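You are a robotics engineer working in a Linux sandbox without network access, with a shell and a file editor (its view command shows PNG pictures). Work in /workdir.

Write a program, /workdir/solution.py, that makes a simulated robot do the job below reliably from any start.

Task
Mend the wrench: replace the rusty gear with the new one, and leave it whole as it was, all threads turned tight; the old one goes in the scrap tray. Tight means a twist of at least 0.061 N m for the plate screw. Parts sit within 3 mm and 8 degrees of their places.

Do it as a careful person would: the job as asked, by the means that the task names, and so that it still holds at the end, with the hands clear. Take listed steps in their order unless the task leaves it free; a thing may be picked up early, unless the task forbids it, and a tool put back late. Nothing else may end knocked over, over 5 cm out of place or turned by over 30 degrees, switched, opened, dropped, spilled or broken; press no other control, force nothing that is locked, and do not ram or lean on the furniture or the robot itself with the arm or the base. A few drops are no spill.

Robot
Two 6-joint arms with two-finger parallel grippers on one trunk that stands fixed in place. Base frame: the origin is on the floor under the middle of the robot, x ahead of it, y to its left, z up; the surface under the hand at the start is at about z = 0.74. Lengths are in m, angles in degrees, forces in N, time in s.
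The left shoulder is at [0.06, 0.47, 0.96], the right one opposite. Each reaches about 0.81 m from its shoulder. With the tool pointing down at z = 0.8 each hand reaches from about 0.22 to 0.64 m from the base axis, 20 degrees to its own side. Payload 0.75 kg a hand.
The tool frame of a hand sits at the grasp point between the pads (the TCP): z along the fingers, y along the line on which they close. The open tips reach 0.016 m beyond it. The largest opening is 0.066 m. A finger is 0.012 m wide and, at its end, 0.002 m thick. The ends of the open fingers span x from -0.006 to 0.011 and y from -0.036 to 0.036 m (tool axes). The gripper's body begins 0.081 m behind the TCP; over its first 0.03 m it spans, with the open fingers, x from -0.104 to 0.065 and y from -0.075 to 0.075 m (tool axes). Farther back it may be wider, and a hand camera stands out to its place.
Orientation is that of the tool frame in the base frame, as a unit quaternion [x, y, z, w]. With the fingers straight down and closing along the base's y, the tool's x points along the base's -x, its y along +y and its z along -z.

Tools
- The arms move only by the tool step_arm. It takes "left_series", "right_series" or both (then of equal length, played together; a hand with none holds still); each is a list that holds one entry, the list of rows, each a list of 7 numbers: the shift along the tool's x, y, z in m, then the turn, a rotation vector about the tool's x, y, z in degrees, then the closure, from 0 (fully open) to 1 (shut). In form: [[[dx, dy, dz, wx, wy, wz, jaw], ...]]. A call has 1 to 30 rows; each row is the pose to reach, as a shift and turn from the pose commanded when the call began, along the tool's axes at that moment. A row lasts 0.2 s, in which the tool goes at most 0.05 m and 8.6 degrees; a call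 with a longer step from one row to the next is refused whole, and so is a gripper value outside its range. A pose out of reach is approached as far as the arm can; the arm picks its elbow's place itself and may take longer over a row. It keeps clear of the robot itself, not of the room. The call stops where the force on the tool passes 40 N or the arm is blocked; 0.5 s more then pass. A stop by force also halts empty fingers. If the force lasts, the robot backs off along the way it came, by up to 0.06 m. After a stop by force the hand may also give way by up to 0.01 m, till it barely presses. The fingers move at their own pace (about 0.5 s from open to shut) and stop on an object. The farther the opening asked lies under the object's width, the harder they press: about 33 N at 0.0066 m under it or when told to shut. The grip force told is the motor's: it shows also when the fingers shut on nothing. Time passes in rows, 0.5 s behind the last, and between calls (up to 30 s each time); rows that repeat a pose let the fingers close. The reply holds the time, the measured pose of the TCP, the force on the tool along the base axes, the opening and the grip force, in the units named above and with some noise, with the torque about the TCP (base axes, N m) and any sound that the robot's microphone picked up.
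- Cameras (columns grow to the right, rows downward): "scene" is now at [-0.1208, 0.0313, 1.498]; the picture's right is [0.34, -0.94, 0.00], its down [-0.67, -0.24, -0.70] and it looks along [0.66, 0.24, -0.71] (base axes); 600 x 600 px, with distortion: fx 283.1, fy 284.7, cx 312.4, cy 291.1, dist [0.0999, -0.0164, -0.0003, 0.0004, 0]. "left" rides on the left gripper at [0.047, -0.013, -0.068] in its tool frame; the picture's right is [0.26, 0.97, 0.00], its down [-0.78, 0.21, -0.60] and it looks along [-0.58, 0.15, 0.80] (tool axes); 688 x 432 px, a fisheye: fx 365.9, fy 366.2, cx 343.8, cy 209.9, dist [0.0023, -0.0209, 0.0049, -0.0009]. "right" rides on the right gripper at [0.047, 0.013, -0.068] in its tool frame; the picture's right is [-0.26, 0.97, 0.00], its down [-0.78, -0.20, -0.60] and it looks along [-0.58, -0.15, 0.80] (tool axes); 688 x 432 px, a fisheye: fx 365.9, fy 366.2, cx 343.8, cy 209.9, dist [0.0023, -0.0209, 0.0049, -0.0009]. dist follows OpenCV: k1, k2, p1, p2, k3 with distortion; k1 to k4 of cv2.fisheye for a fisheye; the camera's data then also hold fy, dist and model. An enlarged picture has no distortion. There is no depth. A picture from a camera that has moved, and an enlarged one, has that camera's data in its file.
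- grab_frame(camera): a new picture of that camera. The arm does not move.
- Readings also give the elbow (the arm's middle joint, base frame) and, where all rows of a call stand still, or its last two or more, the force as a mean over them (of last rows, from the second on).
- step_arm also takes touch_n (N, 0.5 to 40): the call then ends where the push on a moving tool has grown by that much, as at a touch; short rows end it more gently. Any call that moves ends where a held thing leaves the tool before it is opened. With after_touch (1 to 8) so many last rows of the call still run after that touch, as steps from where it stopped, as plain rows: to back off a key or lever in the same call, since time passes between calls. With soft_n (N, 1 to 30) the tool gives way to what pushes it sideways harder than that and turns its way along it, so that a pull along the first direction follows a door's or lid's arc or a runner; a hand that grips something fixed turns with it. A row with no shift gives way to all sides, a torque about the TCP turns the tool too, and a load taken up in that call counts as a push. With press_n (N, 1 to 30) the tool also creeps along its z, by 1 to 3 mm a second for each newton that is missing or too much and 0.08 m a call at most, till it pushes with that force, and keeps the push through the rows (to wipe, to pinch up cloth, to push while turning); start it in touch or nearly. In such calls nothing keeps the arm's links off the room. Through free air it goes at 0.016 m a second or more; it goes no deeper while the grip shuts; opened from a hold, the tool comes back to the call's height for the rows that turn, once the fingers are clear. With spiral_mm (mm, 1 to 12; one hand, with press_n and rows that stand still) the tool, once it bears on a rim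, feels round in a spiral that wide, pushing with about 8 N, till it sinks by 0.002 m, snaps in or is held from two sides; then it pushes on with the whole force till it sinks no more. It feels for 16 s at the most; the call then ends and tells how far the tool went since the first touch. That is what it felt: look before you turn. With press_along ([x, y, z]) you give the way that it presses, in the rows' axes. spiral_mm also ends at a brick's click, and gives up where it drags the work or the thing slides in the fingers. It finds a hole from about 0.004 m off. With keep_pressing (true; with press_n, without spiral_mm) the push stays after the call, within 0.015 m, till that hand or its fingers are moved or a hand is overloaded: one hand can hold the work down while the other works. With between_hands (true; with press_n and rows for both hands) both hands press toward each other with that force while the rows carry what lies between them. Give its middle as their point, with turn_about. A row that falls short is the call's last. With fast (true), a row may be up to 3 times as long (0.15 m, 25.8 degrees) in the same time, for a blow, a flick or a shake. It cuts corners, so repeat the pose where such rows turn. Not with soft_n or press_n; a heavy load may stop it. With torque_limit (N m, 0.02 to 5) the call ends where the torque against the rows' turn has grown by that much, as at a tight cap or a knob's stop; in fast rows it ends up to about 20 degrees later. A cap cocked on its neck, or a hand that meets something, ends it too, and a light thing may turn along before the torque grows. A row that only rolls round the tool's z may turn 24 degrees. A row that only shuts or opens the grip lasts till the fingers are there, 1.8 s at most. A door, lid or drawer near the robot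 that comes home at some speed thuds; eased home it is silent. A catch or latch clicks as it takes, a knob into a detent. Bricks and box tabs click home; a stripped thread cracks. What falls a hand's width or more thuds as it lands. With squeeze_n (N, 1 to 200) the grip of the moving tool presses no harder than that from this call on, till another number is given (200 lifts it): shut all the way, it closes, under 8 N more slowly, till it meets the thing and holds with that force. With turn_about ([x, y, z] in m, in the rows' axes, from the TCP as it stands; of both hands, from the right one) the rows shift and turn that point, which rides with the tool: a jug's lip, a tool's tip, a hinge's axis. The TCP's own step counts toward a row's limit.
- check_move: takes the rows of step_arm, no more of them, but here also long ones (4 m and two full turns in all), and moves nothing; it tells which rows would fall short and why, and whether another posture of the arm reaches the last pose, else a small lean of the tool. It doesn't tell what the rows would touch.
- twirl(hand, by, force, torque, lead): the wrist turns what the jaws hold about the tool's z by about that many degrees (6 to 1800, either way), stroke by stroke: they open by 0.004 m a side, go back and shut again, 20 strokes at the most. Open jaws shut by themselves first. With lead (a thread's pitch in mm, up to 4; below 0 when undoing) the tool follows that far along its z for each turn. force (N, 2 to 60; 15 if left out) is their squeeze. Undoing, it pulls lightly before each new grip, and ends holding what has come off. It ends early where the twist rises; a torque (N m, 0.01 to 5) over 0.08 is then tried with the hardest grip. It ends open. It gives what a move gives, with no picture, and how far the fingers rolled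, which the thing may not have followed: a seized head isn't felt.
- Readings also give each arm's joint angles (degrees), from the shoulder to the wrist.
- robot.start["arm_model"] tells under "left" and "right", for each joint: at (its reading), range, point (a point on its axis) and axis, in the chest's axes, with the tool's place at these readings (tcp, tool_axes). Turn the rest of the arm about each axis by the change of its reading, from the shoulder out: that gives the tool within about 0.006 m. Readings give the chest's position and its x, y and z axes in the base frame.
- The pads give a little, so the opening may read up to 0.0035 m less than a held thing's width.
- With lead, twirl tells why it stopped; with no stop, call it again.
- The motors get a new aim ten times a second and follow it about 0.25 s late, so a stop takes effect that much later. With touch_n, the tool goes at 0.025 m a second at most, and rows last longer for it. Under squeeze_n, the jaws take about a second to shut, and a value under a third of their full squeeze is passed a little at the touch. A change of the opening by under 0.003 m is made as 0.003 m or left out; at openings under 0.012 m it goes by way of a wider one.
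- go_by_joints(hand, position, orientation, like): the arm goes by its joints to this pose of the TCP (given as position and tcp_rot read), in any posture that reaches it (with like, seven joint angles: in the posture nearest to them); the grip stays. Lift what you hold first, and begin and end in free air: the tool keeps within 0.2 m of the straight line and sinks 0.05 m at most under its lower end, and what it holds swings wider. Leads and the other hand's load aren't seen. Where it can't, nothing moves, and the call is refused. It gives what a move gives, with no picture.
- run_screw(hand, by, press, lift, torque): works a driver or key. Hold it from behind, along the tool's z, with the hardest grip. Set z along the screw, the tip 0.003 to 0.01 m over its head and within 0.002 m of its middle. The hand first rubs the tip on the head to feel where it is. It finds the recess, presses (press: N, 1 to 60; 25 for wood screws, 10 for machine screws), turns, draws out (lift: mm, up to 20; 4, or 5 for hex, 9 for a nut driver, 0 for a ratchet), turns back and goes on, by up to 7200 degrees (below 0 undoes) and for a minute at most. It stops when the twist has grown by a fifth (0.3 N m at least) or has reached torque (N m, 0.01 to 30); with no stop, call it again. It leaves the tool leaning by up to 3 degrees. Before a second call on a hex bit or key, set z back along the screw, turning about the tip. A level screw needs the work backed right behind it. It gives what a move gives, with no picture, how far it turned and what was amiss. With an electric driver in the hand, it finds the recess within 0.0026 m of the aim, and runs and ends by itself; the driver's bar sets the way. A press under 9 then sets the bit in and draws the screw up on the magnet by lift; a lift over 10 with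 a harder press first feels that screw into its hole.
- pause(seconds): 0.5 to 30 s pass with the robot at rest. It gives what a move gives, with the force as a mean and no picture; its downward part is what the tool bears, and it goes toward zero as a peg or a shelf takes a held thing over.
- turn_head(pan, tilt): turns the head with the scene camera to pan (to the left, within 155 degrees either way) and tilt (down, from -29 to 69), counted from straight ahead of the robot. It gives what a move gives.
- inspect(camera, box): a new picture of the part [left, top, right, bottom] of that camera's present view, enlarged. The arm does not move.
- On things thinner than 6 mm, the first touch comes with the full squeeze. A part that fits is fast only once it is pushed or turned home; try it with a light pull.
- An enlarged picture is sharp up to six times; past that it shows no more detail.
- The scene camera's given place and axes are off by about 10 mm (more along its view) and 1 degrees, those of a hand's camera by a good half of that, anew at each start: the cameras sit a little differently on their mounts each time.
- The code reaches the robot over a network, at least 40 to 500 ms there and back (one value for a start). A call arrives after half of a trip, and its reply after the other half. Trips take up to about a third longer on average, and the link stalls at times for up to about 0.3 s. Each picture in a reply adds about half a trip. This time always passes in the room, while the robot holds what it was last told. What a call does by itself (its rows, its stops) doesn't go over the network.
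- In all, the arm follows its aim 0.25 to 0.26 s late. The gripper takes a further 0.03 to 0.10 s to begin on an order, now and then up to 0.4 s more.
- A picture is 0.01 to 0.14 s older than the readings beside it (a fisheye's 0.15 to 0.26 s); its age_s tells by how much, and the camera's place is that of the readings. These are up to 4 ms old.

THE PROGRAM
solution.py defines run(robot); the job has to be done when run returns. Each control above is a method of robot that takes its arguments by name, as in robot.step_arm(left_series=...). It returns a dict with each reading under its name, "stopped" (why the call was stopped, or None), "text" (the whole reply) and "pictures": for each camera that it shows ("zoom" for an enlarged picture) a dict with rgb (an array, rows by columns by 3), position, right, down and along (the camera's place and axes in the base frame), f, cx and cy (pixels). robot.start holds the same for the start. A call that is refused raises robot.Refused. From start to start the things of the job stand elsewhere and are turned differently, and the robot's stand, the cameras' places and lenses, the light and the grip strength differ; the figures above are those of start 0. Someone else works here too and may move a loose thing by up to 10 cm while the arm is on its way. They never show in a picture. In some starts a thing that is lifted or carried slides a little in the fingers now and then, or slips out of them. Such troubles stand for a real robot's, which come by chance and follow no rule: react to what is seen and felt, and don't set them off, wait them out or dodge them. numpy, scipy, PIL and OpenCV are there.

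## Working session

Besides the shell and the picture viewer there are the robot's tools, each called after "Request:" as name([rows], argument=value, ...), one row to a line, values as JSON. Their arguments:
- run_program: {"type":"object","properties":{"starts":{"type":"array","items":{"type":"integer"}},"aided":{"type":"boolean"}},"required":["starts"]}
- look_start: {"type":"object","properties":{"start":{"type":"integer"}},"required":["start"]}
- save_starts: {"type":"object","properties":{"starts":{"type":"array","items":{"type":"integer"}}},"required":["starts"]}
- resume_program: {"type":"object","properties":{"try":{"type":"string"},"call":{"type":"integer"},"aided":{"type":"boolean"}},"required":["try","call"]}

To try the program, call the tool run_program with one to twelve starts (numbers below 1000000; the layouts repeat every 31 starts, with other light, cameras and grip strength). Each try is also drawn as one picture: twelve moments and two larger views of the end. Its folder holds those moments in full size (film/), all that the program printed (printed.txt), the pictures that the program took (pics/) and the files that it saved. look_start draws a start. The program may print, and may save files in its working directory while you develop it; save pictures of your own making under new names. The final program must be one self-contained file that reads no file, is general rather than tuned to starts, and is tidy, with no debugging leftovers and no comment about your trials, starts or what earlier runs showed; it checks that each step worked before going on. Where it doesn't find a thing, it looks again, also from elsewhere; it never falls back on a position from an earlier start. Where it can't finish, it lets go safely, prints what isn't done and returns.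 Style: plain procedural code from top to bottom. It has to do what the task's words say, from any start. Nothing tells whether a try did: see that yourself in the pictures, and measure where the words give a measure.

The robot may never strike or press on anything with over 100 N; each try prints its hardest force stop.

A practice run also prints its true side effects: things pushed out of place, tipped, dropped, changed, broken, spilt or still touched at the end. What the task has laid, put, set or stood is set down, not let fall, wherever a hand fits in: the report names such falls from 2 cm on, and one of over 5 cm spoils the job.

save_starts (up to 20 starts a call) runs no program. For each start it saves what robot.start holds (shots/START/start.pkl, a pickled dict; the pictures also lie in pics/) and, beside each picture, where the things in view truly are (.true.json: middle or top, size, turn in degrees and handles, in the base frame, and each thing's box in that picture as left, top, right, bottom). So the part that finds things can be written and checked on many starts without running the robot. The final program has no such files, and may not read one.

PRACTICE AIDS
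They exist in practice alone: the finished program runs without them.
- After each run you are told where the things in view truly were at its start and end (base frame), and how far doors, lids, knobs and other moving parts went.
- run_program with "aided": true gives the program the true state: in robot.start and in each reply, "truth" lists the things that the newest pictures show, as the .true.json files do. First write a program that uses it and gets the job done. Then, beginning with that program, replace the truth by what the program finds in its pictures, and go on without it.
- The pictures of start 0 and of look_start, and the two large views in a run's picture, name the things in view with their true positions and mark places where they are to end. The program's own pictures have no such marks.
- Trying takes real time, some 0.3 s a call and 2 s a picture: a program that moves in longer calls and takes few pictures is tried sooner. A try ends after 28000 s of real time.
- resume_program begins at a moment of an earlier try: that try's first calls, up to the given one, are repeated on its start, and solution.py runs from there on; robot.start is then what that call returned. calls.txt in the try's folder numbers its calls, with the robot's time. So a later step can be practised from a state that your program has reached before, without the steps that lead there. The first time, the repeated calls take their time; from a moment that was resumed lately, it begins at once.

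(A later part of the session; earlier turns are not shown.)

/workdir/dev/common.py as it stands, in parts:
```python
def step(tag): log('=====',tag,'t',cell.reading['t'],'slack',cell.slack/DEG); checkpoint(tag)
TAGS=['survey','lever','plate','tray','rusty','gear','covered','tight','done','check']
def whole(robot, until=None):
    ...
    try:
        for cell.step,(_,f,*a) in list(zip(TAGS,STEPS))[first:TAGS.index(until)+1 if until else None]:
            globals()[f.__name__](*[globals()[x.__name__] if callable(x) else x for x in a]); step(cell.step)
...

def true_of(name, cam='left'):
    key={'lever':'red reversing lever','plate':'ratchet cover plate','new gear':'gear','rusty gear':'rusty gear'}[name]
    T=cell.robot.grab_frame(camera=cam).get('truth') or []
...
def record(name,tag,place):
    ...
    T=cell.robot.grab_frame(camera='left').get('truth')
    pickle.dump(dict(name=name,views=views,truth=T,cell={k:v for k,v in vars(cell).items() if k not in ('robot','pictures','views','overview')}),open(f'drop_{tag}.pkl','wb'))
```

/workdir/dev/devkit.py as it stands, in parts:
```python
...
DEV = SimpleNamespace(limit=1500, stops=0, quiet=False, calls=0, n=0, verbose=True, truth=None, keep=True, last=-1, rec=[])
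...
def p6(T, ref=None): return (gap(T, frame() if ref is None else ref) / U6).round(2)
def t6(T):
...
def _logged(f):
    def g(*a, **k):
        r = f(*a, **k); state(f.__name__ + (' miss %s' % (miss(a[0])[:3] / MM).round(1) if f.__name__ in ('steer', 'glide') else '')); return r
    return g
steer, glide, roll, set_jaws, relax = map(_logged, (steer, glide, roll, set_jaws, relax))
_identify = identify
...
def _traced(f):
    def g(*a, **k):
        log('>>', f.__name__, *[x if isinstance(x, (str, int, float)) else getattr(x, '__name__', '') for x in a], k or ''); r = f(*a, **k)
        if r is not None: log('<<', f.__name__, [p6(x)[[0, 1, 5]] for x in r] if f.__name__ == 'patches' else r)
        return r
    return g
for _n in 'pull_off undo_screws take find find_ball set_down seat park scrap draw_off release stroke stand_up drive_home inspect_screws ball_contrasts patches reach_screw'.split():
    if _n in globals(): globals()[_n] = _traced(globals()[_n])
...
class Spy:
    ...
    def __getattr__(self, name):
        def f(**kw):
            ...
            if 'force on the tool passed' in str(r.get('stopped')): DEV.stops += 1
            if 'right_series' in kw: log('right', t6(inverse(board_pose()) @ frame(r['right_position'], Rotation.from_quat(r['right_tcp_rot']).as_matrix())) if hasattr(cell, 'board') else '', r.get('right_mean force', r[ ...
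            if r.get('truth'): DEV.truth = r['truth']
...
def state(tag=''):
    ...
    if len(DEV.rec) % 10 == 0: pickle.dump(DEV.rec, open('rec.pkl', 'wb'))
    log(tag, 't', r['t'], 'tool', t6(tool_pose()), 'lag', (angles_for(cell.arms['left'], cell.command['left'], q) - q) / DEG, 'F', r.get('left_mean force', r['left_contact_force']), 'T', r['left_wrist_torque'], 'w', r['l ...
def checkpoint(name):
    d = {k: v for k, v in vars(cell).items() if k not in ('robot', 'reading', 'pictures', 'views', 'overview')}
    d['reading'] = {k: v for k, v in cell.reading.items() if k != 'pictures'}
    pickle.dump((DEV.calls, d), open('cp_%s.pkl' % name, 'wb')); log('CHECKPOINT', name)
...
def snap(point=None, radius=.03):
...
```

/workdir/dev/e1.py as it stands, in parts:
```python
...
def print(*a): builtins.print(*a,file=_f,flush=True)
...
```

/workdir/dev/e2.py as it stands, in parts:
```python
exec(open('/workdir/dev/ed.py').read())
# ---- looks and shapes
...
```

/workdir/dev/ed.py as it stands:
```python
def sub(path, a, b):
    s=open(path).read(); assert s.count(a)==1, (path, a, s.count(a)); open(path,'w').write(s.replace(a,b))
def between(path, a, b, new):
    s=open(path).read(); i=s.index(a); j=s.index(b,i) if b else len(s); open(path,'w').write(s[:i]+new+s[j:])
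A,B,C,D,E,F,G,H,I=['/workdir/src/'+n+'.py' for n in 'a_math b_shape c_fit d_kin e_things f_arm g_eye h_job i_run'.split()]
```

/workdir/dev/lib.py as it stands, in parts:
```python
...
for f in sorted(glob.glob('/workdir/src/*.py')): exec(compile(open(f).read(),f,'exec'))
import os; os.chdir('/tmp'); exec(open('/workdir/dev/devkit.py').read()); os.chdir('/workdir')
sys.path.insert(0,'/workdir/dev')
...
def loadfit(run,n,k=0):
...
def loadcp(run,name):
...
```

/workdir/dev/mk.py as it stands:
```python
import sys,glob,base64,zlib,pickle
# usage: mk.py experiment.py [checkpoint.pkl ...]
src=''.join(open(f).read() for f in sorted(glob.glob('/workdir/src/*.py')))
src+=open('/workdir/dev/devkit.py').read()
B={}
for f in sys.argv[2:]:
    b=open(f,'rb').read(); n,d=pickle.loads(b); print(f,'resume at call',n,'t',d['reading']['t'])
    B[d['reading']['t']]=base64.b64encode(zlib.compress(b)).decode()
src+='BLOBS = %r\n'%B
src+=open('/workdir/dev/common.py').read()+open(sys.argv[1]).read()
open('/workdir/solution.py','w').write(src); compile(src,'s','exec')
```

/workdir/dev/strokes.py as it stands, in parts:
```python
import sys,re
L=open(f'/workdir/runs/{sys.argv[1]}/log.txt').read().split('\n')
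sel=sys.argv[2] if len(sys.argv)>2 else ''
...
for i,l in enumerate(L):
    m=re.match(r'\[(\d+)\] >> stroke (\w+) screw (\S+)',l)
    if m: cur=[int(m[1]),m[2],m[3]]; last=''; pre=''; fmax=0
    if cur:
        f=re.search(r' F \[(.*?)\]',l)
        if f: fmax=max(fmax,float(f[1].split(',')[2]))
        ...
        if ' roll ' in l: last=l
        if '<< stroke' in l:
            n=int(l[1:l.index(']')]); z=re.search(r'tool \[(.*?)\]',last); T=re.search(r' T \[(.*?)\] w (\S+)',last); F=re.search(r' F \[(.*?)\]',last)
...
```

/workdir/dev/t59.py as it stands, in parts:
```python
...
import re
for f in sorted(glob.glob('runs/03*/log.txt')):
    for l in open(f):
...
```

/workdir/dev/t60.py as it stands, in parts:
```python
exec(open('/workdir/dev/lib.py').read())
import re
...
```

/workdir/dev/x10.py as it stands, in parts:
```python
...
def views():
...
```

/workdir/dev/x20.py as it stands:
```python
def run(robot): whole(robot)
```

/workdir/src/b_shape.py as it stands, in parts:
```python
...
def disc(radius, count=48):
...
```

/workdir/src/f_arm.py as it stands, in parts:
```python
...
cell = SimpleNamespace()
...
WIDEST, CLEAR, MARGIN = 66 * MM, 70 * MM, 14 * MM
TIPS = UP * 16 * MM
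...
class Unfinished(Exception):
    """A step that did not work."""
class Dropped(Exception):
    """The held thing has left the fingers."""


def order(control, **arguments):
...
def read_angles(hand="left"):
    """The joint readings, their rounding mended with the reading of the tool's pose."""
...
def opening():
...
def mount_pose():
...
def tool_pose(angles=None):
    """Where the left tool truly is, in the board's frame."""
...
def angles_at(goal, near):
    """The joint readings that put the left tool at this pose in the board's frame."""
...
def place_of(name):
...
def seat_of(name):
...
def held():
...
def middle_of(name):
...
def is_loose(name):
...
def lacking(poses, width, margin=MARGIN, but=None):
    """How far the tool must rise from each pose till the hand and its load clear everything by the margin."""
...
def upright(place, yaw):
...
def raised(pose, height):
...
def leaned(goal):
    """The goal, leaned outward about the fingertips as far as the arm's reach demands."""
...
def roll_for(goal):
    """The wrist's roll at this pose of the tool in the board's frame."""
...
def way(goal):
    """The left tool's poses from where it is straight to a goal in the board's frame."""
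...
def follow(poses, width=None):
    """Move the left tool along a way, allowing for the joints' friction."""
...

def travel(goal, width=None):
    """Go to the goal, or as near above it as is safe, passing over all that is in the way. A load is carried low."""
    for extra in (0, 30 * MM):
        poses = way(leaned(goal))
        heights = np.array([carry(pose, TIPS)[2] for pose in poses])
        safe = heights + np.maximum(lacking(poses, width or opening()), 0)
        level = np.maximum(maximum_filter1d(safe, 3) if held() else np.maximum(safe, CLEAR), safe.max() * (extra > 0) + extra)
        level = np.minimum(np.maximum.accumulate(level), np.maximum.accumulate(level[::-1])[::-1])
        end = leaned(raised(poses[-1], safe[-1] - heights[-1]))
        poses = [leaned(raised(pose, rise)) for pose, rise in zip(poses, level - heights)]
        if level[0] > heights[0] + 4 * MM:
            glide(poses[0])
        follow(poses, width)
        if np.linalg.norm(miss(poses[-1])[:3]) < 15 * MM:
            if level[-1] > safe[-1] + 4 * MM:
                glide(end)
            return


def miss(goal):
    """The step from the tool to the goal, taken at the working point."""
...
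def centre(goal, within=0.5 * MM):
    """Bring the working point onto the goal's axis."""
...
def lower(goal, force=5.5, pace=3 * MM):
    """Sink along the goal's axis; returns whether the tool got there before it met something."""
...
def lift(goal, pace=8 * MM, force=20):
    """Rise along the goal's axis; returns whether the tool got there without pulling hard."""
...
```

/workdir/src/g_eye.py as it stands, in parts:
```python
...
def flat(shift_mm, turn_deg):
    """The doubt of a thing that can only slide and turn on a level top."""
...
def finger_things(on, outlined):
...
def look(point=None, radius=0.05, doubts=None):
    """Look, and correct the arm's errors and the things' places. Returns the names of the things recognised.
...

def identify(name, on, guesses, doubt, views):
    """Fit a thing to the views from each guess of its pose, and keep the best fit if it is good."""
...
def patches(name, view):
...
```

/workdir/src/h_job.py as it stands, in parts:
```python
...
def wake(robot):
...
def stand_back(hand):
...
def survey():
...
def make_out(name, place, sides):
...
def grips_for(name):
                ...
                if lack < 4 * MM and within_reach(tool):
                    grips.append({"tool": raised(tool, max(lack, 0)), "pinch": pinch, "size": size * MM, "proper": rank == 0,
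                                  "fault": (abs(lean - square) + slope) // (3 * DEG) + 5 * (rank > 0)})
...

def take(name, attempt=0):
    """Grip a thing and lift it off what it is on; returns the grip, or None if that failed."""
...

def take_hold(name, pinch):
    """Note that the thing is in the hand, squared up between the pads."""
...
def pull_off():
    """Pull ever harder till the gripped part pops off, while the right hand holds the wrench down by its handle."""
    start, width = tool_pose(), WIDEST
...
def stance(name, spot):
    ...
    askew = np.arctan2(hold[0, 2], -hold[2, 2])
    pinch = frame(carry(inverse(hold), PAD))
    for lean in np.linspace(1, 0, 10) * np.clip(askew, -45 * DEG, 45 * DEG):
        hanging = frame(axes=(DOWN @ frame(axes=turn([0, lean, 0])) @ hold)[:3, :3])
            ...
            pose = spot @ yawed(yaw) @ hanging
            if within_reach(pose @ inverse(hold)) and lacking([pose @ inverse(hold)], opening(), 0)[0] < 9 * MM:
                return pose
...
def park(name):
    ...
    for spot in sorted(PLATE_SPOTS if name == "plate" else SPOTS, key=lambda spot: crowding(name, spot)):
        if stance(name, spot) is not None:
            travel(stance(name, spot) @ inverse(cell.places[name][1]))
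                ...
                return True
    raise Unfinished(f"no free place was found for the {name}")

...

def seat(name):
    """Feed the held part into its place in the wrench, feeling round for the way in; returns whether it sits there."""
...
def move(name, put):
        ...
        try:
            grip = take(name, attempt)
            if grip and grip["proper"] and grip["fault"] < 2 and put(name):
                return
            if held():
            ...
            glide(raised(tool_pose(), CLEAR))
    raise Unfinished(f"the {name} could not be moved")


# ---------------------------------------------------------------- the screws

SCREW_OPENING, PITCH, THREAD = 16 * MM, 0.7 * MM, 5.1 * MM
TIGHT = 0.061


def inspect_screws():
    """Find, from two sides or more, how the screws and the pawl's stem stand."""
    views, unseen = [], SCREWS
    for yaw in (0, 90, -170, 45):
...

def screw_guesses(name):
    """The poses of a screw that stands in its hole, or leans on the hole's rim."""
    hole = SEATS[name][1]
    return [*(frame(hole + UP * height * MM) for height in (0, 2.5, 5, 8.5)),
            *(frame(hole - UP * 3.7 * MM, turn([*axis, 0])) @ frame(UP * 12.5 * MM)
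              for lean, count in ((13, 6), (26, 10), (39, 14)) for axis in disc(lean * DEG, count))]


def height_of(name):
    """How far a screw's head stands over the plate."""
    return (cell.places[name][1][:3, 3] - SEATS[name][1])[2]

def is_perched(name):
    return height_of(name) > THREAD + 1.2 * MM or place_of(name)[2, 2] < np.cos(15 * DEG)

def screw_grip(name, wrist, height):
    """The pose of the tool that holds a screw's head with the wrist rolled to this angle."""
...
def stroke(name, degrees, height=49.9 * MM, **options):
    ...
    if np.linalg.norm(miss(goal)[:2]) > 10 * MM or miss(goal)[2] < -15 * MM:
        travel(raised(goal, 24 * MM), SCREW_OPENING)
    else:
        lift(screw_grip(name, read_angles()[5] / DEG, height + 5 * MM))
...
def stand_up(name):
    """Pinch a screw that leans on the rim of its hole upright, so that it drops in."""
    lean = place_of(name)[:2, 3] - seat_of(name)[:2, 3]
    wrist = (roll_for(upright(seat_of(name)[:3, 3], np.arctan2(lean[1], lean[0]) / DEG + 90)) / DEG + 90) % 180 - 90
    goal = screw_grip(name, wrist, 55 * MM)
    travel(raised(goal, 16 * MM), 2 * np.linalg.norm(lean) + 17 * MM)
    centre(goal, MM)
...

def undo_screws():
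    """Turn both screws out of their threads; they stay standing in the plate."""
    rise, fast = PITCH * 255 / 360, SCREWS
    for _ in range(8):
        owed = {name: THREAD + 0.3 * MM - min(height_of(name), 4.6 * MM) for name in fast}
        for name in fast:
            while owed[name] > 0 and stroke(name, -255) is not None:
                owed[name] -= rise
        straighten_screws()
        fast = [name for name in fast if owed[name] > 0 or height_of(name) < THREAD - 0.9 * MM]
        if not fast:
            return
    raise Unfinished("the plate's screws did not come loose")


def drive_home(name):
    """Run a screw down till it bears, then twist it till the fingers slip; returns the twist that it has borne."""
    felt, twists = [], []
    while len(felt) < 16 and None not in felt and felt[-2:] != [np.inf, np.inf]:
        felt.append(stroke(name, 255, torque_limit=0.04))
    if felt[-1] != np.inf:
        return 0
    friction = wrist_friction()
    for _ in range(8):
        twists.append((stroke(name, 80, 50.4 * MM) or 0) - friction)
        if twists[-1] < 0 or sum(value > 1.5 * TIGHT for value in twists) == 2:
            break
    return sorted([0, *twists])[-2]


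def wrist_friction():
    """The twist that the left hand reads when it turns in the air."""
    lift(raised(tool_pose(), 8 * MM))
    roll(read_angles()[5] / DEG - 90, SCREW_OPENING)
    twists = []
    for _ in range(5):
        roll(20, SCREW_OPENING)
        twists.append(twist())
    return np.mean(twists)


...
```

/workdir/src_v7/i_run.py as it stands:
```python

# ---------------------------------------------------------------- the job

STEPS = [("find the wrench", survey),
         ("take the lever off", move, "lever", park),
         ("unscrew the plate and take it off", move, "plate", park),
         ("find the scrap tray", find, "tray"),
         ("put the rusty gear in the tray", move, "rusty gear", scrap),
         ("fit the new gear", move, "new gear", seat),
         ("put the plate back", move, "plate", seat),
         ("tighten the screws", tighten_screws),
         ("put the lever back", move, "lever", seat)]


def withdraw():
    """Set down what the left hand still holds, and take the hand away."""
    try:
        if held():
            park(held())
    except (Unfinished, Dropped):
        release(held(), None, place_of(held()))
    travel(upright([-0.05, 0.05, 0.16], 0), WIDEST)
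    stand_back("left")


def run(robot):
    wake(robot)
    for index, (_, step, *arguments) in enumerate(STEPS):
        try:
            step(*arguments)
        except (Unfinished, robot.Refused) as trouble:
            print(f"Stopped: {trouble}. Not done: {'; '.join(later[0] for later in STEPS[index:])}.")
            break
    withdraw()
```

```bash
cd /workdir; cat > dev/e3.py <<'EOF'
exec(open('/workdir/dev/ed.py').read())
between(F,'def travel(goal','def miss(goal','''def travel(goal, width=None):
    """Go to the goal, or as near above it as is safe, passing over all that is in the way. A load is carried low."""
    for least in (0 if held() else CLEAR, 2 * CLEAR):
        poses = way(leaned(goal))
        heights = np.array([carry(pose, TIPS)[2] for pose in poses])
        lack = np.maximum(lacking(poses, width or opening()), 0)
        level = np.maximum(heights + maximum_filter1d(lack, 3), least)
        rises = np.minimum(np.maximum.accumulate(level), np.maximum.accumulate(level[::-1])[::-1]) - heights
        arch = [leaned(raised(pose, rise)) for pose, rise in zip(poses, rises)]
        if rises[0] > 4 * MM:
            glide(arch[0])
        follow(arch, width)
        if np.linalg.norm(miss(arch[-1])[:3]) < 15 * MM:
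            if rises[-1] > lack[-1] + 4 * MM:
                glide(raised(poses[-1], lack[-1]))
            return


''')
sub(H,''' "size": size * MM, "proper": rank == 0,''',''' "size": size * MM,''')
between(H,'def take(name','def take_hold','''def prepare(name):
    """See how a thing lies and that it is free, and where the tall loose things are that it has to pass."""
    if name == "plate" and not is_loose(name):
        undo_screws()
    for tall in ("tray", "new gear"):
        if tall != name and is_loose(tall):
            find(tall, sides=1)
    if is_loose(name):
        find(name)
        if name == "new gear" and place_of(name)[2, 2] > 0.9:
            find_ball(name)


def take(name):
    """Grip a thing and lift it off what it is on; returns whether the grip is the proper one."""
    for attempt in range(6):
        prepare(name)
        grips = grips_for(name)
        grip = grips[attempt // 2 % len(grips)]
        hold = inverse(place_of(name)) @ grip["tool"]
        travel(grip["tool"], grip["size"] + PLAY)
        if name not in look(middle_of(name), 0.05, {name: flat(1, 2)}) and is_loose(name):
            continue
        goal, hover, was = place_of(name) @ hold, tool_pose(), cell.places[name]
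        centre(goal, 1.5 * MM)
        if lower(goal) or miss(goal)[2] > -2 * MM:
            centre(goal, MM)
            set_jaws(0)
            if abs(opening() - grip["size"]) < 2 * MM:
                take_hold(name, grip["pinch"])
                if draw_off(name, was[0] is None):
                    return grip["fault"] < 2
                cell.places[name] = was
        set_jaws(grip["size"] + PLAY)
        lift(hover)
    raise Unfinished(f"the {name} could not be taken")


''')
sub(H,"    pinch = frame(carry(inverse(hold), PAD))\n","")
sub(H,"opening(), 0)[0] < 9 * MM","opening(), 0)[0] < 2.5 * MM")
between(H,'        if stance(name, spot) is not None:','    raise Unfinished(f"no free place','''        pose = stance(name, spot)
        if pose is not None:
            travel(pose @ inverse(cell.places[name][1]))
            look_at_load()
            pose = stance(name, spot)
        if pose is not None and set_down(name, pose):
            return True
''')
sub(H,'''            grip = take(name, attempt)
            if grip and grip["proper"] and grip["fault"] < 2 and put(name):
''','''            if take(name) and put(name):
''')
sub(H,'''def seat(name):''','''def seat(name):''')
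sub(H,'''    raise Unfinished(f"the {name} could not be moved")

''','''    raise Unfinished(f"the {name} could not be moved")


def scrap_gear():
    """Put the rusty gear in the tray. If it has slipped in there and cannot be gripped, it may stay as it lies."""
    try:
        move("rusty gear", scrap)
    except Unfinished:
        if held() or "tray" not in cell.places or np.linalg.norm((middle_of("rusty gear") - middle_of("tray"))[:2]) > 45 * MM:
            raise

''')
# ---- screws
between(H,'def screw_guesses','def height_of','''def screw_guesses(name):
    """The poses of a screw that stands in its hole, leans in it, or leans on its rim."""
    hole = SEATS[name][1]
    leanings = ((2, 7.3, 10, 6), (2, 7.3, 20, 10), (3.7, 12.5, 13, 6), (3.7, 12.5, 26, 10), (3.7, 12.5, 39, 14))
    return [*(frame(hole + UP * height * MM) for height in (0, 2.5, 5, 8.5)),
            *(frame(hole - UP * depth * MM, turn([*axis, 0])) @ frame(UP * length * MM)
              for depth, length, lean, count in leanings for axis in disc(lean * DEG, count))]


''')
between(H,'def is_perched','def screw_grip','''def lean_of(name):
    """How far a screw's head stands aside from its hole."""
    return (carry(place_of(name), UP * 2 * MM) - seat_of(name)[:3, 3])[:2]


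def is_perched(name):
    """Whether a screw's tip has missed the mouth of its thread."""
    return carry(place_of(name), -UP * 12.5 * MM)[2] > BODY_TOP - 1.8 * MM


''')
sub(H,'''        travel(raised(goal, 24 * MM), SCREW_OPENING)
''','''        travel(raised(goal, 24 * MM), SCREW_OPENING + 2 * np.linalg.norm(lean_of(name)))
''')
sub(H,'''    lean = place_of(name)[:2, 3] - seat_of(name)[:2, 3]
''','''    lean = lean_of(name)
''')
sub(H,"2 * np.linalg.norm(lean) + 17 * MM","SCREW_OPENING + 2 * np.linalg.norm(lean)")
between(H,'def undo_screws',None,'''def undo_screws():
    """Turn both screws out of their threads; they stay standing in the plate."""
    owed = dict.fromkeys(SCREWS, THREAD)
    for _ in range(9):
        straighten_screws()
        fast = [name for name in SCREWS if owed[name] > 0 or height_of(name) < THREAD - 0.9 * MM]
        if not fast:
            return
        for name in fast:
            owed[name] = THREAD + 0.3 * MM - min(height_of(name), 4.6 * MM)
            while owed[name] > 0 and stroke(name, -255) is not None:
                owed[name] -= PITCH * 255 / 360
    raise Unfinished("the plate's screws did not come loose")


def wrist_friction():
    """The twist that the left hand reads when it turns in the air."""
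    roll(read_angles()[5] / DEG - 90, SCREW_OPENING)
    twists = []
    for _ in range(6):
        roll(20, SCREW_OPENING)
        twists.append(twist())
    return np.mean(twists)


def drive_home(name):
    """Run a screw down till, twice in a row, it stops the hand or the fingers slip off it."""
    hard = []
    while len(hard) < 14 and hard[-2:] != [True, True]:
        hard.append(stroke(name, 255, torque_limit=0.04) in (None, np.inf))


def tighten_screws():
    """Drive both screws home and twist them on, till each has twice borne more than the twist that counts as tight."""
    straighten_screws()
    friction, loose, twists = wrist_friction(), SCREWS, {name: [0, 0] for name in SCREWS}
    for _ in range(5):
        for name in loose:
            drive_home(name)
            for count in range(8):
                if count < 3 or sorted(twists[name])[-2] < 1.2 * TIGHT:
                    twists[name].append((stroke(name, 80) or 0) - friction)
        straighten_screws()
        twists.update({name: [0, 0] for name in loose if height_of(name) > 1.2 * MM})
        loose = [name for name in loose if sorted(twists[name])[-2] < TIGHT]
        if not loose:
            return
    print(f"Not done: the {loose[0]} has not borne the full twist.")
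''')
open(I,'w').write('''

# ---------------------------------------------------------------- the job

STEPS = [("take the lever off", move, "lever", park),
         ("unscrew the plate and take it off", move, "plate", park),
         ("put the rusty gear in the tray", scrap_gear),
         ("fit the new gear", move, "new gear", seat),
         ("put the plate back", move, "plate", seat),
         ("tighten the screws", tighten_screws),
         ("put the lever back", move, "lever", seat)]


def withdraw():
    """Set down what the left hand still holds, and take the hand away."""
    try:
        if held():
            park(held())
    except (Unfinished, Dropped):
        release(held(), None, place_of(held()))
    travel(upright([-0.05, 0.05, 0.16], 0), WIDEST)
    stand_back("left")


def run(robot):
    wake(robot)
    steps = list(STEPS)
    for _ in range(3):
        try:
            survey()
            while steps:
                _, step, *arguments = steps[0]
                step(*arguments)
                del steps[0]
        except (Unfinished, robot.Refused) as trouble:
            print(f"Trouble: {trouble}.")
        if cell.board is not None:
            withdraw()
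        if not steps:
            return
    print(f"Not done: {'; '.join(words for words, *_ in steps)}.")
''')
# ---- dev
K='/workdir/dev/devkit.py'
sub(K,"steer, glide, roll, set_jaws, relax = map(_logged, (steer, glide, roll, set_jaws, relax))","steer, follow, roll, set_jaws, relax = map(_logged, (steer, follow, roll, set_jaws, relax))")
sub(K,"(miss(a[0])[:3] / MM).round(1) if f.__name__ in ('steer', 'glide')","(miss(a[0] if f.__name__ == 'steer' else a[0][-1])[:3] / MM).round(1) if f.__name__ in ('steer', 'follow')")
sub(K,"ball_contrasts patches reach_screw","ball_contrasts patches make_out sits grips_for stance socket_contrast wrist_friction")
sub(K,"if f.__name__ == 'patches' else r)","if f.__name__ == 'patches' else [(t6(g['tool']).round(), round(g['size'] / MM), g['fault']) for g in r[:3]] if f.__name__ == 'grips_for' else p6(r) if f.__name__ == 'stance' else r)")
sub(K,"k not in ('robot', 'reading', 'pictures', 'views', 'overview')}\n","k not in ('robot', 'reading', 'pictures', 'views', 'overview')}\n")
sub('/workdir/dev/common.py',"zip(TAGS,STEPS)","zip(TAGS,[('',survey)]+STEPS)")
EOF
python3 dev/e3.py; cat > dev/t61.py <<'E'
exec(open('/workdir/dev/lib.py').read())
log=lambda *a:None
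class R:
    pass
import os
# overview ranking of the new gear
for r in sorted(glob.glob('runs/03*')):
    run=r.split('/')[1]; d=loadfit(run,5); loadcp(run,'survey')
    v={**d['pictures'][0],'eye':d['result']['camera']['pose']}
    print(run,[p6(p)[:2].round() for p in patches('new gear',v)[:3]],[p6(p)[:2].round() for p in patches('tray',v)[:3]])
# grips in the drop cases
for f in sorted(glob.glob('runs/031*/drop_*.pkl')):
    d=pickle.load(open(f,'rb')); vars(cell).update(d['cell']); name=d['name']
    for vv in d['views']:
        for v in vv: v['fingers']=[(t["shape"], v['eye'] @ inverse(mount_pose()) @ t["pose"]) for t in finger_things(None, False).values()]
    it=iter(d['views'])
    def view_from(*a): cell.views=next(it)
    place=np.mean([(v[0]['eye']@inverse(mount_pose()))[:3,3] for v in d['views']],0)+[.012,-.01,0]
    t0=time.time(); ok=make_out(name,place,2); P=place_of(name); print(f,ok,'%.1fs'%(time.time()-t0),p6(P)[:3],'tilt %.0f'%(np.arccos(P[2,2])/DEG),[p6(p)[:2].round() for p in patches(name,cell.views[0])[:3]])
    t0=time.time()
    try: g=grips_for(name)
    except Unfinished as e: print(e); continue
    print('   %.1fs'%(time.time()-t0),[(t6(x['tool']).round(),round(x['size']/MM),x['fault']) for x in g[:3]])
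    tp=tool_pose; tool_pose=lambda a=None:g[0]['tool']; take_hold(name,g[0]['pinch']); cell.reading['left_width']=g[0]['size']
    t0=time.time(); s=sorted(SPOTS,key=lambda s:crowding(name,s))[0]; P=stance(name,s); T=P@inverse(cell.places[name][1])
    print('   stance %.1fs'%(time.time()-t0),p6(P)[:3],'tilt %.0f'%(np.arccos(P[2,2])/DEG),'tool',t6(T).round(),(angles_at(T,np.r_[read_angles()[:3],0,70*DEG,roll_for(T)])/DEG).round()); tool_pose=tp
E
python3 dev/t61.py
```

```text
030_start0 [array([-76., 135.]), array([ 173., -177.]), array([173., -18.])] [array([ 76., 215.])]
030_start1 [array([ 90., -30.]), array([122., -27.])] [array([ 76., 214.])]
030_start2 [array([-93.,  -3.]), array([184., 159.])] [array([ 75., 214.])]
030_start3 [array([-88., -45.])] [array([ 76., 214.])]
030_start4 [array([84., 16.]), array([118.,  21.]), array([ 172., -219.])] [array([ 76., 214.])]
030_start5 [array([-19., 134.])] [array([ 76., 214.])]
031_start0 [array([-74., 134.]), array([ 173., -170.]), array([173., -18.])] [array([ 76., 215.])]
031_start4 [array([83., 16.]), array([118.,  21.]), array([ 173., -222.])] [array([ 76., 214.])]
031_start7 [array([47., 83.]), array([80., 92.])] [array([ 75., 214.])]
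031_start8 [array([-86., -12.]), array([ 175., -170.]), array([174.,  22.])] [array([ 71., 215.])]
032_start35 [array([85., 16.]), array([119.,  21.]), array([188.,  12.])] [array([ 76., 214.])]
032_start37 [array([ 75., -24.]), array([109., -21.]), array([185., -84.])] [array([ 75., 214.])]
032_start39 [array([-87., -12.]), array([ 175., -167.]), array([175., -17.])] [array([ 72., 214.])]
032_start40 [array([-82.,  72.]), array([ 176., -166.]), array([175.,  -7.])] [array([ 76., 214.])]
runs/031_start0/drop_lever2.pkl True 5.6s [-92.87 -33.44   6.34] tilt 86 [array([-101.,  -42.])]
   0.1s [(array([-108.,  -37.,   19.,  -14.,  -36.,  -21.]), 31, np.float64(23.0)), (array([-110.,  -36.,   15.,  -13.,  -34.,  159.]), 31, np.float64(24.0))]
   stance 0.1s [-75.   -70.    -0.02] tilt 2 tool [ -90.  -68.   14.   22.  -39. -150.] [ 74.  58.  65. -42.  76. -56.]
runs/031_start0/drop_new0.pkl True 9.3s [-30.97 157.63  26.83] tilt 106 [array([-50., 157.])]
   0.3s [(array([-46., 156.,  34.,   3., -33.,   5.]), 43, np.float64(30.0)), (array([ -49.,  156.,   32.,    3.,  -33., -175.]), 43, np.float64(30.0)), (array([-46., 156.,  34.,   4., -33.,   7.]), 43, np.float64(31.0))]
   stance 0.1s [-75.  -70.    9.5] tilt 28 tool [ -78.  -72.   26.   22.  -39. -150.] [ 73.  57.  63. -42.  77. -59.]
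runs/031_start4/drop_lever2.pkl True 6.1s [-75.93 -89.66   7.54] tilt 92 [array([ -79., -102.])]
   0.0s [(array([ -87., -102.,   18.,   11.,  -44.,   14.]), 31, np.float64(24.0)), (array([ -89., -102.,   14.,   11.,  -44., -166.]), 31, np.float64(24.0))]
   stance 0.1s [-75.   -70.    -0.03] tilt 2 tool [ -90.  -68.   13.   22.  -39. -150.] [ 70.  62.  56. -48.  77. -61.]
runs/031_start4/drop_new0.pkl True 7.4s [ 54.58 106.    27.95] tilt 111 [array([ 81., 103.])]
   0.2s [(array([ 93., 101.,  23.,   0.,   3., 172.]), 19, np.float64(36.0)), (array([ 97., 100.,  23.,   0.,   3.,  -8.]), 19, np.float64(36.0)), (array([ 65., 105.,  35.,   2.,  12., 172.]), 43, np.float64(38.0))]
   stance 0.0s [-75.   -70.    17.82] tilt 63 tool [ -50.  -55.   44.   22.  -39. -150.] [ 66.  59.  56. -48.  77. -67.]
runs/031_start7/drop_lever0.pkl True 5.3s [-96.4  -39.33   7.32] tilt 89 [array([-104.,  -49.])]
   0.0s [(array([-104.,  -53.,   17.,   18.,    2.,  -83.]), 31, np.float64(32.0)), (array([-104.,  -49.,   19.,   18.,    2.,   97.]), 31, np.float64(32.0))]
   stance 0.0s [-75.   -70.     2.73] tilt 25 tool [-79. -79.  19.   0. -45.   0.] [ 69.  51.  79. -64.  50. 105.]
runs/031_start7/drop_new1.pkl True 7.3s [-6.55 66.38 28.47] tilt 111 [array([-13.,  92.]), array([  8., 110.]), array([11., 78.])]
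   0.2s [(array([   7.,  109.,   27.,  -34.,   11., -107.]), 19, np.float64(24.0)), (array([  8., 112.,  22., -29.,   9.,  73.]), 19, np.float64(26.0)), (array([  -2.,   82.,   36.,  -40.,   13., -107.]), 43, np.float64(27.0))]
   stance 0.0s [-75.   -70.     9.91] tilt 30 tool [-75. -79.  54. -45.  -0.  90.] [45. 41. 91. 64. 35. 76.]
runs/031_start8/drop_lever2.pkl True 6.0s [-14.54 -35.36  33.67] tilt 16 [array([-16., -28.])]
   0.1s [(array([-14., -30.,  51., -11.,   5.,  67.]), 13, np.float64(9.0)), (array([ -15.,  -33.,   53.,  -14.,    6., -113.]), 13, np.float64(10.0)), (array([-14., -42.,  57.,   1.,  -6.,   5.]), 31, np.float64(10.0))]
   stance 0.0s [-75.   -70.    -0.29] tilt 0 tool [-73. -70.  18.   0.   1.  -0.] [61. 45. 77.  3. 60. 63.]
```

```bash
cd /workdir; python3 dev/mk.py dev/x20.py
```

```text
(no output)
```

Request:
run_program(starts=[0,9])

```text
start 0: the program ran to its end; ended at 3 s after 3 calls; force stops 0; side effects: none; picture: runs/033_start0/film.png
truly, at the start (base frame, m): gear middle [0.333, 0.223, 0.779], turned 147.0 degrees; ratchet cover plate middle [0.415, 0.07, 0.786], turned -90.0 degrees; plate screw middle [0.403, 0.038, 0.78], turned -90.0 degrees; plate screw middle [0.427, 0.038, 0.78], turned -90.0 degrees; red reversing lever middle [0.415, 0.05, 0.791], turned -90.0 degrees; rusty gear middle [0.415, 0.088, 0.785], turned -90.0 degrees; scrap tray top [0.49, 0.303, 0.756], turned -90.0 degrees; wrench body middle [0.415, -0.031, 0.766], turned -90.0 degrees; yellow t-handle hex key middle [0.47, -0.277, 0.811], turned -90.0 degrees; blue work board middle [0.45, 0.018, 0.767], turned -90.0 degrees; scrap tray middle [0.49, 0.303, 0.766], turned -90.0 degrees
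truly, at the end (base frame, m): gear middle [0.333, 0.223, 0.779], turned 147.0 degrees; ratchet cover plate middle [0.415, 0.07, 0.786], turned -90.0 degrees; plate screw middle [0.403, 0.038, 0.78], turned -90.0 degrees; plate screw middle [0.427, 0.038, 0.78], turned -90.0 degrees; red reversing lever middle [0.415, 0.05, 0.791], turned -90.0 degrees; rusty gear middle [0.415, 0.088, 0.785], turned -90.0 degrees; scrap tray top [0.49, 0.303, 0.756], turned -90.0 degrees; yellow t-handle hex key middle [0.47, -0.277, 0.811], turned -90.0 degrees; scrap tray middle [0.49, 0.303, 0.766], turned -90.0 degrees; wrench body middle [0.415, -0.031, 0.766], turned -90.0 degrees; blue work board middle [0.45, 0.018, 0.767], turned -90.0 degrees
FAILED in survey AttributeError("'types.SimpleNamespace' object has no attribute 'errors'")

start 9: the program ran to its end; ended at 3 s after 3 calls; force stops 0; side effects: none; picture: runs/033_start9/film.png
truly, at the start (base frame, m): gear middle [0.327, 0.16, 0.779], turned -102.0 degrees; ratchet cover plate middle [0.415, 0.07, 0.786], turned -90.0 degrees; plate screw middle [0.403, 0.038, 0.78], turned -90.0 degrees; plate screw middle [0.427, 0.038, 0.78], turned -90.0 degrees; red reversing lever middle [0.415, 0.05, 0.791], turned -90.0 degrees; rusty gear middle [0.415, 0.088, 0.785], turned -90.0 degrees; scrap tray top [0.49, 0.303, 0.756], turned -90.0 degrees; wrench body middle [0.415, -0.031, 0.766], turned -90.0 degrees; yellow t-handle hex key middle [0.47, -0.277, 0.811], turned -90.0 degrees; blue work board middle [0.45, 0.018, 0.767], turned -90.0 degrees; scrap tray middle [0.49, 0.303, 0.766], turned -90.0 degrees
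truly, at the end (base frame, m): gear middle [0.327, 0.16, 0.779], turned -102.0 degrees; ratchet cover plate middle [0.415, 0.07, 0.786], turned -90.0 degrees; plate screw middle [0.403, 0.038, 0.78], turned -90.0 degrees; plate screw middle [0.427, 0.038, 0.78], turned -90.0 degrees; red reversing lever middle [0.415, 0.05, 0.791], turned -90.0 degrees; rusty gear middle [0.415, 0.088, 0.785], turned -90.0 degrees; scrap tray top [0.49, 0.303, 0.756], turned -90.0 degrees; yellow t-handle hex key middle [0.47, -0.277, 0.811], turned -90.0 degrees; scrap tray middle [0.49, 0.303, 0.766], turned -90.0 degrees; blue work board middle [0.45, 0.018, 0.767], turned -90.0 degrees; wrench body middle [0.415, -0.031, 0.766], turned -90.0 degrees
FAILED in survey AttributeError("'types.SimpleNamespace' object has no attribute 'errors'")
```

```bash
cd /workdir; grep -a -A1 "File" runs/033_start0/log.txt | grep -a "File" | sed 's/.*line/line/'; sed -i "s/if hasattr(cell, 'board') else/if hasattr(cell, 'errors') else/" dev/devkit.py; python3 dev/mk.py dev/x20.py
```

```text
line 1788, in whole
line 1160, in survey
line 1155, in stand_back
line 730, in send
line 708, in play
line 520, in order
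line 1749, in f
line 546, in board_pose
```

Request:
run_program(starts=[0,9], aided=true)

```text
start 0: the program ran to its end; ended at 1509 s after 942 calls; force stops 0; side effects: none; picture: runs/034_start0/film.png
truly, at the start (base frame, m): gear middle [0.333, 0.223, 0.779], turned 147.0 degrees; ratchet cover plate middle [0.415, 0.07, 0.786], turned -90.0 degrees; plate screw middle [0.403, 0.038, 0.78], turned -90.0 degrees; plate screw middle [0.427, 0.038, 0.78], turned -90.0 degrees; red reversing lever middle [0.415, 0.05, 0.791], turned -90.0 degrees; rusty gear middle [0.415, 0.088, 0.785], turned -90.0 degrees; scrap tray top [0.49, 0.303, 0.756], turned -90.0 degrees; wrench body middle [0.415, -0.031, 0.766], turned -90.0 degrees; yellow t-handle hex key middle [0.47, -0.277, 0.811], turned -90.0 degrees; blue work board middle [0.45, 0.018, 0.767], turned -90.0 degrees; scrap tray middle [0.49, 0.303, 0.766], turned -90.0 degrees
truly, at the end (base frame, m): gear middle [0.415, 0.088, 0.785], turned -91.0 degrees; ratchet cover plate middle [0.415, 0.07, 0.786], turned -89.0 degrees; plate screw middle [0.403, 0.039, 0.78], turned 152.0 degrees; plate screw middle [0.427, 0.039, 0.78], turned 46.0 degrees; red reversing lever middle [0.415, 0.05, 0.791], turned -91.0 degrees; rusty gear middle [0.491, 0.302, 0.783], turned -1.0 degrees; scrap tray top [0.49, 0.303, 0.756], turned -90.0 degrees; yellow t-handle hex key middle [0.47, -0.277, 0.811], turned -90.0 degrees; scrap tray middle [0.49, 0.303, 0.766], turned -90.0 degrees

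start 9: the program ran to its end; ended at 1772 s after 1124 calls; force stops 0; side effects: none; picture: runs/034_start9/film.png
truly, at the start (base frame, m): gear middle [0.327, 0.16, 0.779], turned -102.0 degrees; ratchet cover plate middle [0.415, 0.07, 0.786], turned -90.0 degrees; plate screw middle [0.403, 0.038, 0.78], turned -90.0 degrees; plate screw middle [0.427, 0.038, 0.78], turned -90.0 degrees; red reversing lever middle [0.415, 0.05, 0.791], turned -90.0 degrees; rusty gear middle [0.415, 0.088, 0.785], turned -90.0 degrees; scrap tray top [0.49, 0.303, 0.756], turned -90.0 degrees; wrench body middle [0.415, -0.031, 0.766], turned -90.0 degrees; yellow t-handle hex key middle [0.47, -0.277, 0.811], turned -90.0 degrees; blue work board middle [0.45, 0.018, 0.767], turned -90.0 degrees; scrap tray middle [0.49, 0.303, 0.766], turned -90.0 degrees
truly, at the end (base frame, m): gear middle [0.415, 0.088, 0.785], turned -90.0 degrees; ratchet cover plate middle [0.415, 0.07, 0.786], turned -90.0 degrees; plate screw middle [0.403, 0.039, 0.78], turned 130.0 degrees; plate screw middle [0.427, 0.039, 0.78], turned 138.0 degrees; red reversing lever middle [0.415, 0.05, 0.791], turned -90.0 degrees; rusty gear middle [0.49, 0.303, 0.783], turned 0.0 degrees; scrap tray top [0.491, 0.303, 0.756], turned -90.0 degrees; yellow t-handle hex key middle [0.47, -0.277, 0.811], turned -90.0 degrees; scrap tray middle [0.491, 0.303, 0.766], turned -90.0 degrees
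```

```bash
cd /workdir; cat > dev/sm.py <<'E'
import sys,re
# compact story of a run: sm.py run [from to]
L=open(f'/workdir/runs/{sys.argv[1]}/log.txt',errors='ignore').read().split('\n')
lo,hi=(int(sys.argv[2]),int(sys.argv[3])) if len(sys.argv)>3 else (0,1e9)
out='';fmax=0
def nums(s,k): return ','.join('%.0f'%float(x) if abs(float(x))>9.9 else '%.1f'%float(x) for x in [s.split()[i] for i in k])
for l in L:
    m=re.match(r'\[(\d+)\] (.*)',l)
    if not m or not lo<=int(m[1])<=hi: continue
    n,t=m[1],m[2].replace(' screw','').replace('new gear','NEW').replace('rusty gear','OLD')
    f=re.search(r' F \[(.*?)\]',t)
    if f and float(f[1].split(',')[2])>14: out+=' F%.0f'%float(f[1].split(',')[2])
    if t.startswith('====='): out+=' =%s t%s\n'%(t.split()[1],t.split()[3])
    elif re.match(r'>> (take|park|scrap|seat|stand_up|drive_home|pull_off|find_ball|release)',t): out+=' [%s]%s(%s)'%(n,t.split()[1],''.join(t.split()[2:3]))
    elif t.startswith('>> stroke'): out+=' '+{'-255':'u','255':'d','80':'t'}[t.split()[3]]
    elif t.startswith('<< stroke'): out+='.' if out[-1]=='u' else 'X' if 'inf' in t else '%.0f'%(100*float(t.split()[2]))
    elif t.startswith('identify') and 'pawl' not in t:
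        q=re.search(r'\[([^\]]*)\] (\d+)%/(\d+)$',t); out+=' %s%s'%(t.split()[1],'' if 'True' in t else '?')+('<%s;%s%%>'%(nums(q[1],(2,3,4) if t.split()[1] in('near','far') else (0,1,2,3,4,5) if int(t.split()[3])>20 else (0,1)),q[2]) if q else '')
    elif ' on hand ' in t: out+=' hand<%s>'%nums(re.search(r'\[([^\]]*)\]',t)[1],(0,2,3,4))
    elif re.match(r'<< (set_down|seat|scrap|draw_off|sits|take) False',t): out+=' !'+t.split()[1]
    elif 'STOP' in t and 'torque' not in t and 'right hand' not in t: out+=' STOP[%s]'%('slip' if 'held thing' in t else t[30:90])
    elif 'heard' in t: out+=' '+re.search(r'heard: ([^\']*)',t)[1].upper()
    elif re.match('SLIP|LANDED|Traceback',t): out+=' [%s]'%n+t[:90]
print(out.replace(' u. ',' u').replace('u. u','uu'))
E
python3 dev/sm.py 034_start0; python3 dev/sm.py 034_start9
```

```text
 =survey t33.5
 [26]take(lever) tray<75,215;79%> NEW<-82,135;86%> [46]pull_off() POP [71]park(lever) hand<-1.8,-18,-0.5,0.4> [80]release(lever) =lever t114.9
 [84]take(plate) near<4.0,-1.1,0.1;66%> far<3.9,-1.4,-0.2;74%> uuuuuuuuuuuuuuuuuuuuuuunear<9.0,-1.8,0.4;69%> far<8.9,-1.4,1.8;76%> tray<75,215;70%> NEW<-82,135;82%> [371]park(plate) hand<-1.7,-21,-0.1,-0.7> [386]release(plate) =plate t637.9
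 [389]take(OLD) tray<75,215;88%> NEW<-82,135;83%> [420]scrap(OLD) hand<-1.2,-51,-0.7,-0.5> [439]release(OLD) =tray t708.1
 [442]take(NEW) tray<75,215;89%> NEW<-82,135;83%> [455]find_ball(NEW) [481]seat(NEW) hand<-2.1,-54,0.2,-0.1> [509]release(NEW) =rusty t806.9
 [517]take(plate) tray<75,215;92%> plate<-85,224;72%> [544]seat(plate) hand<-1.8,-21,0.1,-0.1> [577]release(plate) =gear t899.3
 near<8.8,-3.1,-0.7;71%> far<8.8,0.1,0.5;72%> [601]drive_home(near) d9 d12 d11 d8 dX d8 d5 d7 d11 dX dX t23 t22 t24 [740]drive_home(far) d12 d13 d10 d16 d9 d12 d13 d11 dX dX t20 t20 t20 near<4.0,-0.6,-0.4;72%> far<3.9,-2.3,0.7;77%> =covered t1406.0
 [874]take(lever) tray<75,215;70%> lever<-75,-70;80%> [903]seat(lever) hand<-2.6,-18,-0.9,0.8> SNAP F15 [931]release(lever) =tight t1504.2

 =survey t32.9
 [26]take(lever) tray<75,215;87%> NEW<-88,72;87%> [45]pull_off() POP [70]park(lever) hand<-0.2,-17,0.2,-0.3> [79]release(lever) =lever t112.9
 [83]take(plate) near<4.1,-0.0,-0.2;63%> far<4.0,-0.2,-2.1;74%> uuuuuuuuuuuuuuuuuuuuuu. near<9.1,-3.5,1.9;66%> far<8.9,-1.3,2.5;78%> tray<75,215;74%> NEW<-88,72;89%> [347]park(plate) hand<-1.4,-20,0.1,-0.3> [359]release(plate) =plate t591.2
 [362]take(OLD) tray<75,215;88%> NEW<-88,72;87%> [391]scrap(OLD) hand<-2.6,-53,0.8,0.5> hand<-2.8,-60,0.7,0.6> [416]release(OLD) =tray t663.1
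 [419]take(NEW) tray<76,215;98%> NEW<-88,72;90%> [432]find_ball(NEW) [464]seat(NEW) hand<-1.4,-52,-0.0,0.3> [491]release(NEW) =rusty t765.9
 [499]take(plate) tray<76,215;85%> plate<-86,224;65%> [525]seat(plate) hand<-0.9,-21,-0.2,-0.2> [552]release(plate) =gear t846.7
 near<9.0,-2.5,1.0;66%> far<10,5.3,-29;76%> [568]stand_up(far) near<9.0,-0.3,-2.0;67%> far<8.9,-6.1,0.7;71%> [595]drive_home(near) d13 d13 d11 d12 d9 d12 d10 d13 d18 dX dX t7 t16 t15 t15 t13 t14 t18 t13 [777]drive_home(far) d11 d11 d8 d13 d11 d11 d16 d11 d13 dX d17 d STOP[slip] d19 dX t21 t12 t13 t8 t18 near<4.0,-1.8,0.3;65%> far<3.8,-0.4,-3.7;73%> [984]drive_home(near) dX dX t12 t16 t15 t19 near<3.9,-3.0,1.7;68%> far<3.9,-0.8,-0.9;71%> =covered t1671.9
 [1057]take(lever) tray<76,215;76%> lever<-75,-71;81%> [1084]seat(lever) hand<-1.2,-17,-0.3,0.2> F14 F16 F18 F20 SNAP F23 [1113]release(lever) =tight t1767.1
```

```bash
cd /workdir; sed -i "s/'plate','tray','rusty'/'plate','rusty'/" dev/common.py; python3 - <<'E'
import pickle,os
for r in ('034_start0','034_start9'):
    D={}
    for old,new in (('tray','rusty'),('rusty','gear'),('gear','covered'),('covered','tight'),('tight','done')):
        n,d=pickle.load(open(f'runs/{r}/cp_{old}.pkl','rb')); d['step']=new; D[new]=(n,d); os.remove(f'runs/{r}/cp_{old}.pkl')
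    for k,v in D.items(): pickle.dump(v,open(f'runs/{r}/cp_{k}.pkl','wb'))
E
cat >> dev/common.py <<'E'
DEV.slip=None
_play=play
def play(hand, rows, end, **o):
    if hand=='left' and held() and DEV.slip is not None and not o:
        name=held(); T=tool_pose(); P=[(T@frame(r[:3],turn(np.array(r[3:])*DEG))@cell.places[name][1])[:3,3] for r in rows]
        if DEV.origin is None: DEV.origin=place_of(name)[:3,3]
        far=[np.linalg.norm((p-DEV.origin)[:2]) if DEV.slip>0 else p[2]-DEV.origin[2] for p in P]
        k=next((i for i,d in enumerate(far) if d>abs(DEV.slip)*MM),None)
        if k is not None and cell.jaw['right']==0:
            DEV.slip=None; log('SLIP',name,(P[k]/MM).round())
            jaw=1-(opening()+5*MM)/WIDEST; R=[list(map(float,r)) for r in (list(rows)+[rows[-1]]*3)[:k+3]]
            order('step_arm',left_series=[[[*r,1.0 if i<=k else jaw] for i,r in enumerate(R)]+[[*R[-1],jaw]]+[[*R[-1],1.0]]*2])
            cell.command['left']=cell.command['left']@frame(R[-1][:3],turn(np.array(R[-1][3:])*DEG)); state('slipped')
            if opening()<cell.grip-4*MM: raise Dropped
            return None
    return _play(hand, rows, end, **o)
def trial(name, put, slip):
    DEV.slip,DEV.origin=slip,None; DEV.limit=DEV.calls+500; DEV.stops=0
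    try:
        scrap_gear() if put=='scrap' else move(name,globals()[put])
        step('%s_%s_%d'%(name.split()[0],put,DEV.calls)); return True
    except Exception as e:
        import traceback; log(traceback.format_exc()); print('FAILED', name, put, slip, DEV.calls, repr(e)); snap(); checkpoint('fail_%d'%DEV.calls)
        if held(): raise
E
cat > dev/x25.py <<'E'
def run(robot):
    if whole(robot,'survey'):
        for put,slip in (('park',50),('seat',45),('park',25),('seat',70),('park',38),('seat',55)):
            if not trial('lever',put,slip): break
        withdraw()
E
python3 dev/mk.py dev/x25.py
```

```text
(no output)
```

Request:
run_program(starts=[3], aided=true)

```text
start 3: the program ran to its end; ended at 1918 s after 1162 calls; force stops 0; side effects: none; picture: runs/035_start3/film.png
truly, at the start (base frame, m): gear middle [0.324, 0.042, 0.779], turned 132.0 degrees; ratchet cover plate middle [0.415, 0.07, 0.786], turned -90.0 degrees; plate screw middle [0.403, 0.038, 0.78], turned -90.0 degrees; plate screw middle [0.427, 0.038, 0.78], turned -90.0 degrees; red reversing lever middle [0.415, 0.05, 0.791], turned -90.0 degrees; rusty gear middle [0.415, 0.088, 0.785], turned -90.0 degrees; scrap tray top [0.49, 0.303, 0.756], turned -90.0 degrees; wrench body middle [0.415, -0.031, 0.766], turned -90.0 degrees; blue work board middle [0.45, 0.018, 0.767], turned -90.0 degrees; yellow t-handle hex key middle [0.47, -0.277, 0.811], turned -90.0 degrees; scrap tray middle [0.49, 0.303, 0.766], turned -90.0 degrees; wrench leaflet middle [0.747, -0.021, 0.873], turned -84.0 degrees
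truly, at the end (base frame, m): ratchet pawl middle [0.416, 0.06, 0.776], turned -90.0 degrees; gear middle [0.325, 0.043, 0.779], turned 132.0 degrees; ratchet cover plate middle [0.416, 0.071, 0.786], turned -90.0 degrees; plate screw middle [0.404, 0.039, 0.78], turned -89.0 degrees; plate screw middle [0.428, 0.04, 0.78], turned -90.0 degrees; red reversing lever middle [0.451, 0.062, 0.757], turned 76.0 degrees; rusty gear middle [0.416, 0.089, 0.785], turned -90.0 degrees; scrap tray top [0.491, 0.304, 0.756], turned -90.0 degrees; yellow t-handle hex key middle [0.471, -0.276, 0.811], turned -90.0 degrees; scrap tray middle [0.491, 0.304, 0.766], turned -90.0 degrees
FAILED lever park 38 1159 Unfinished('the lever lies where the fingers cannot grip it')
```

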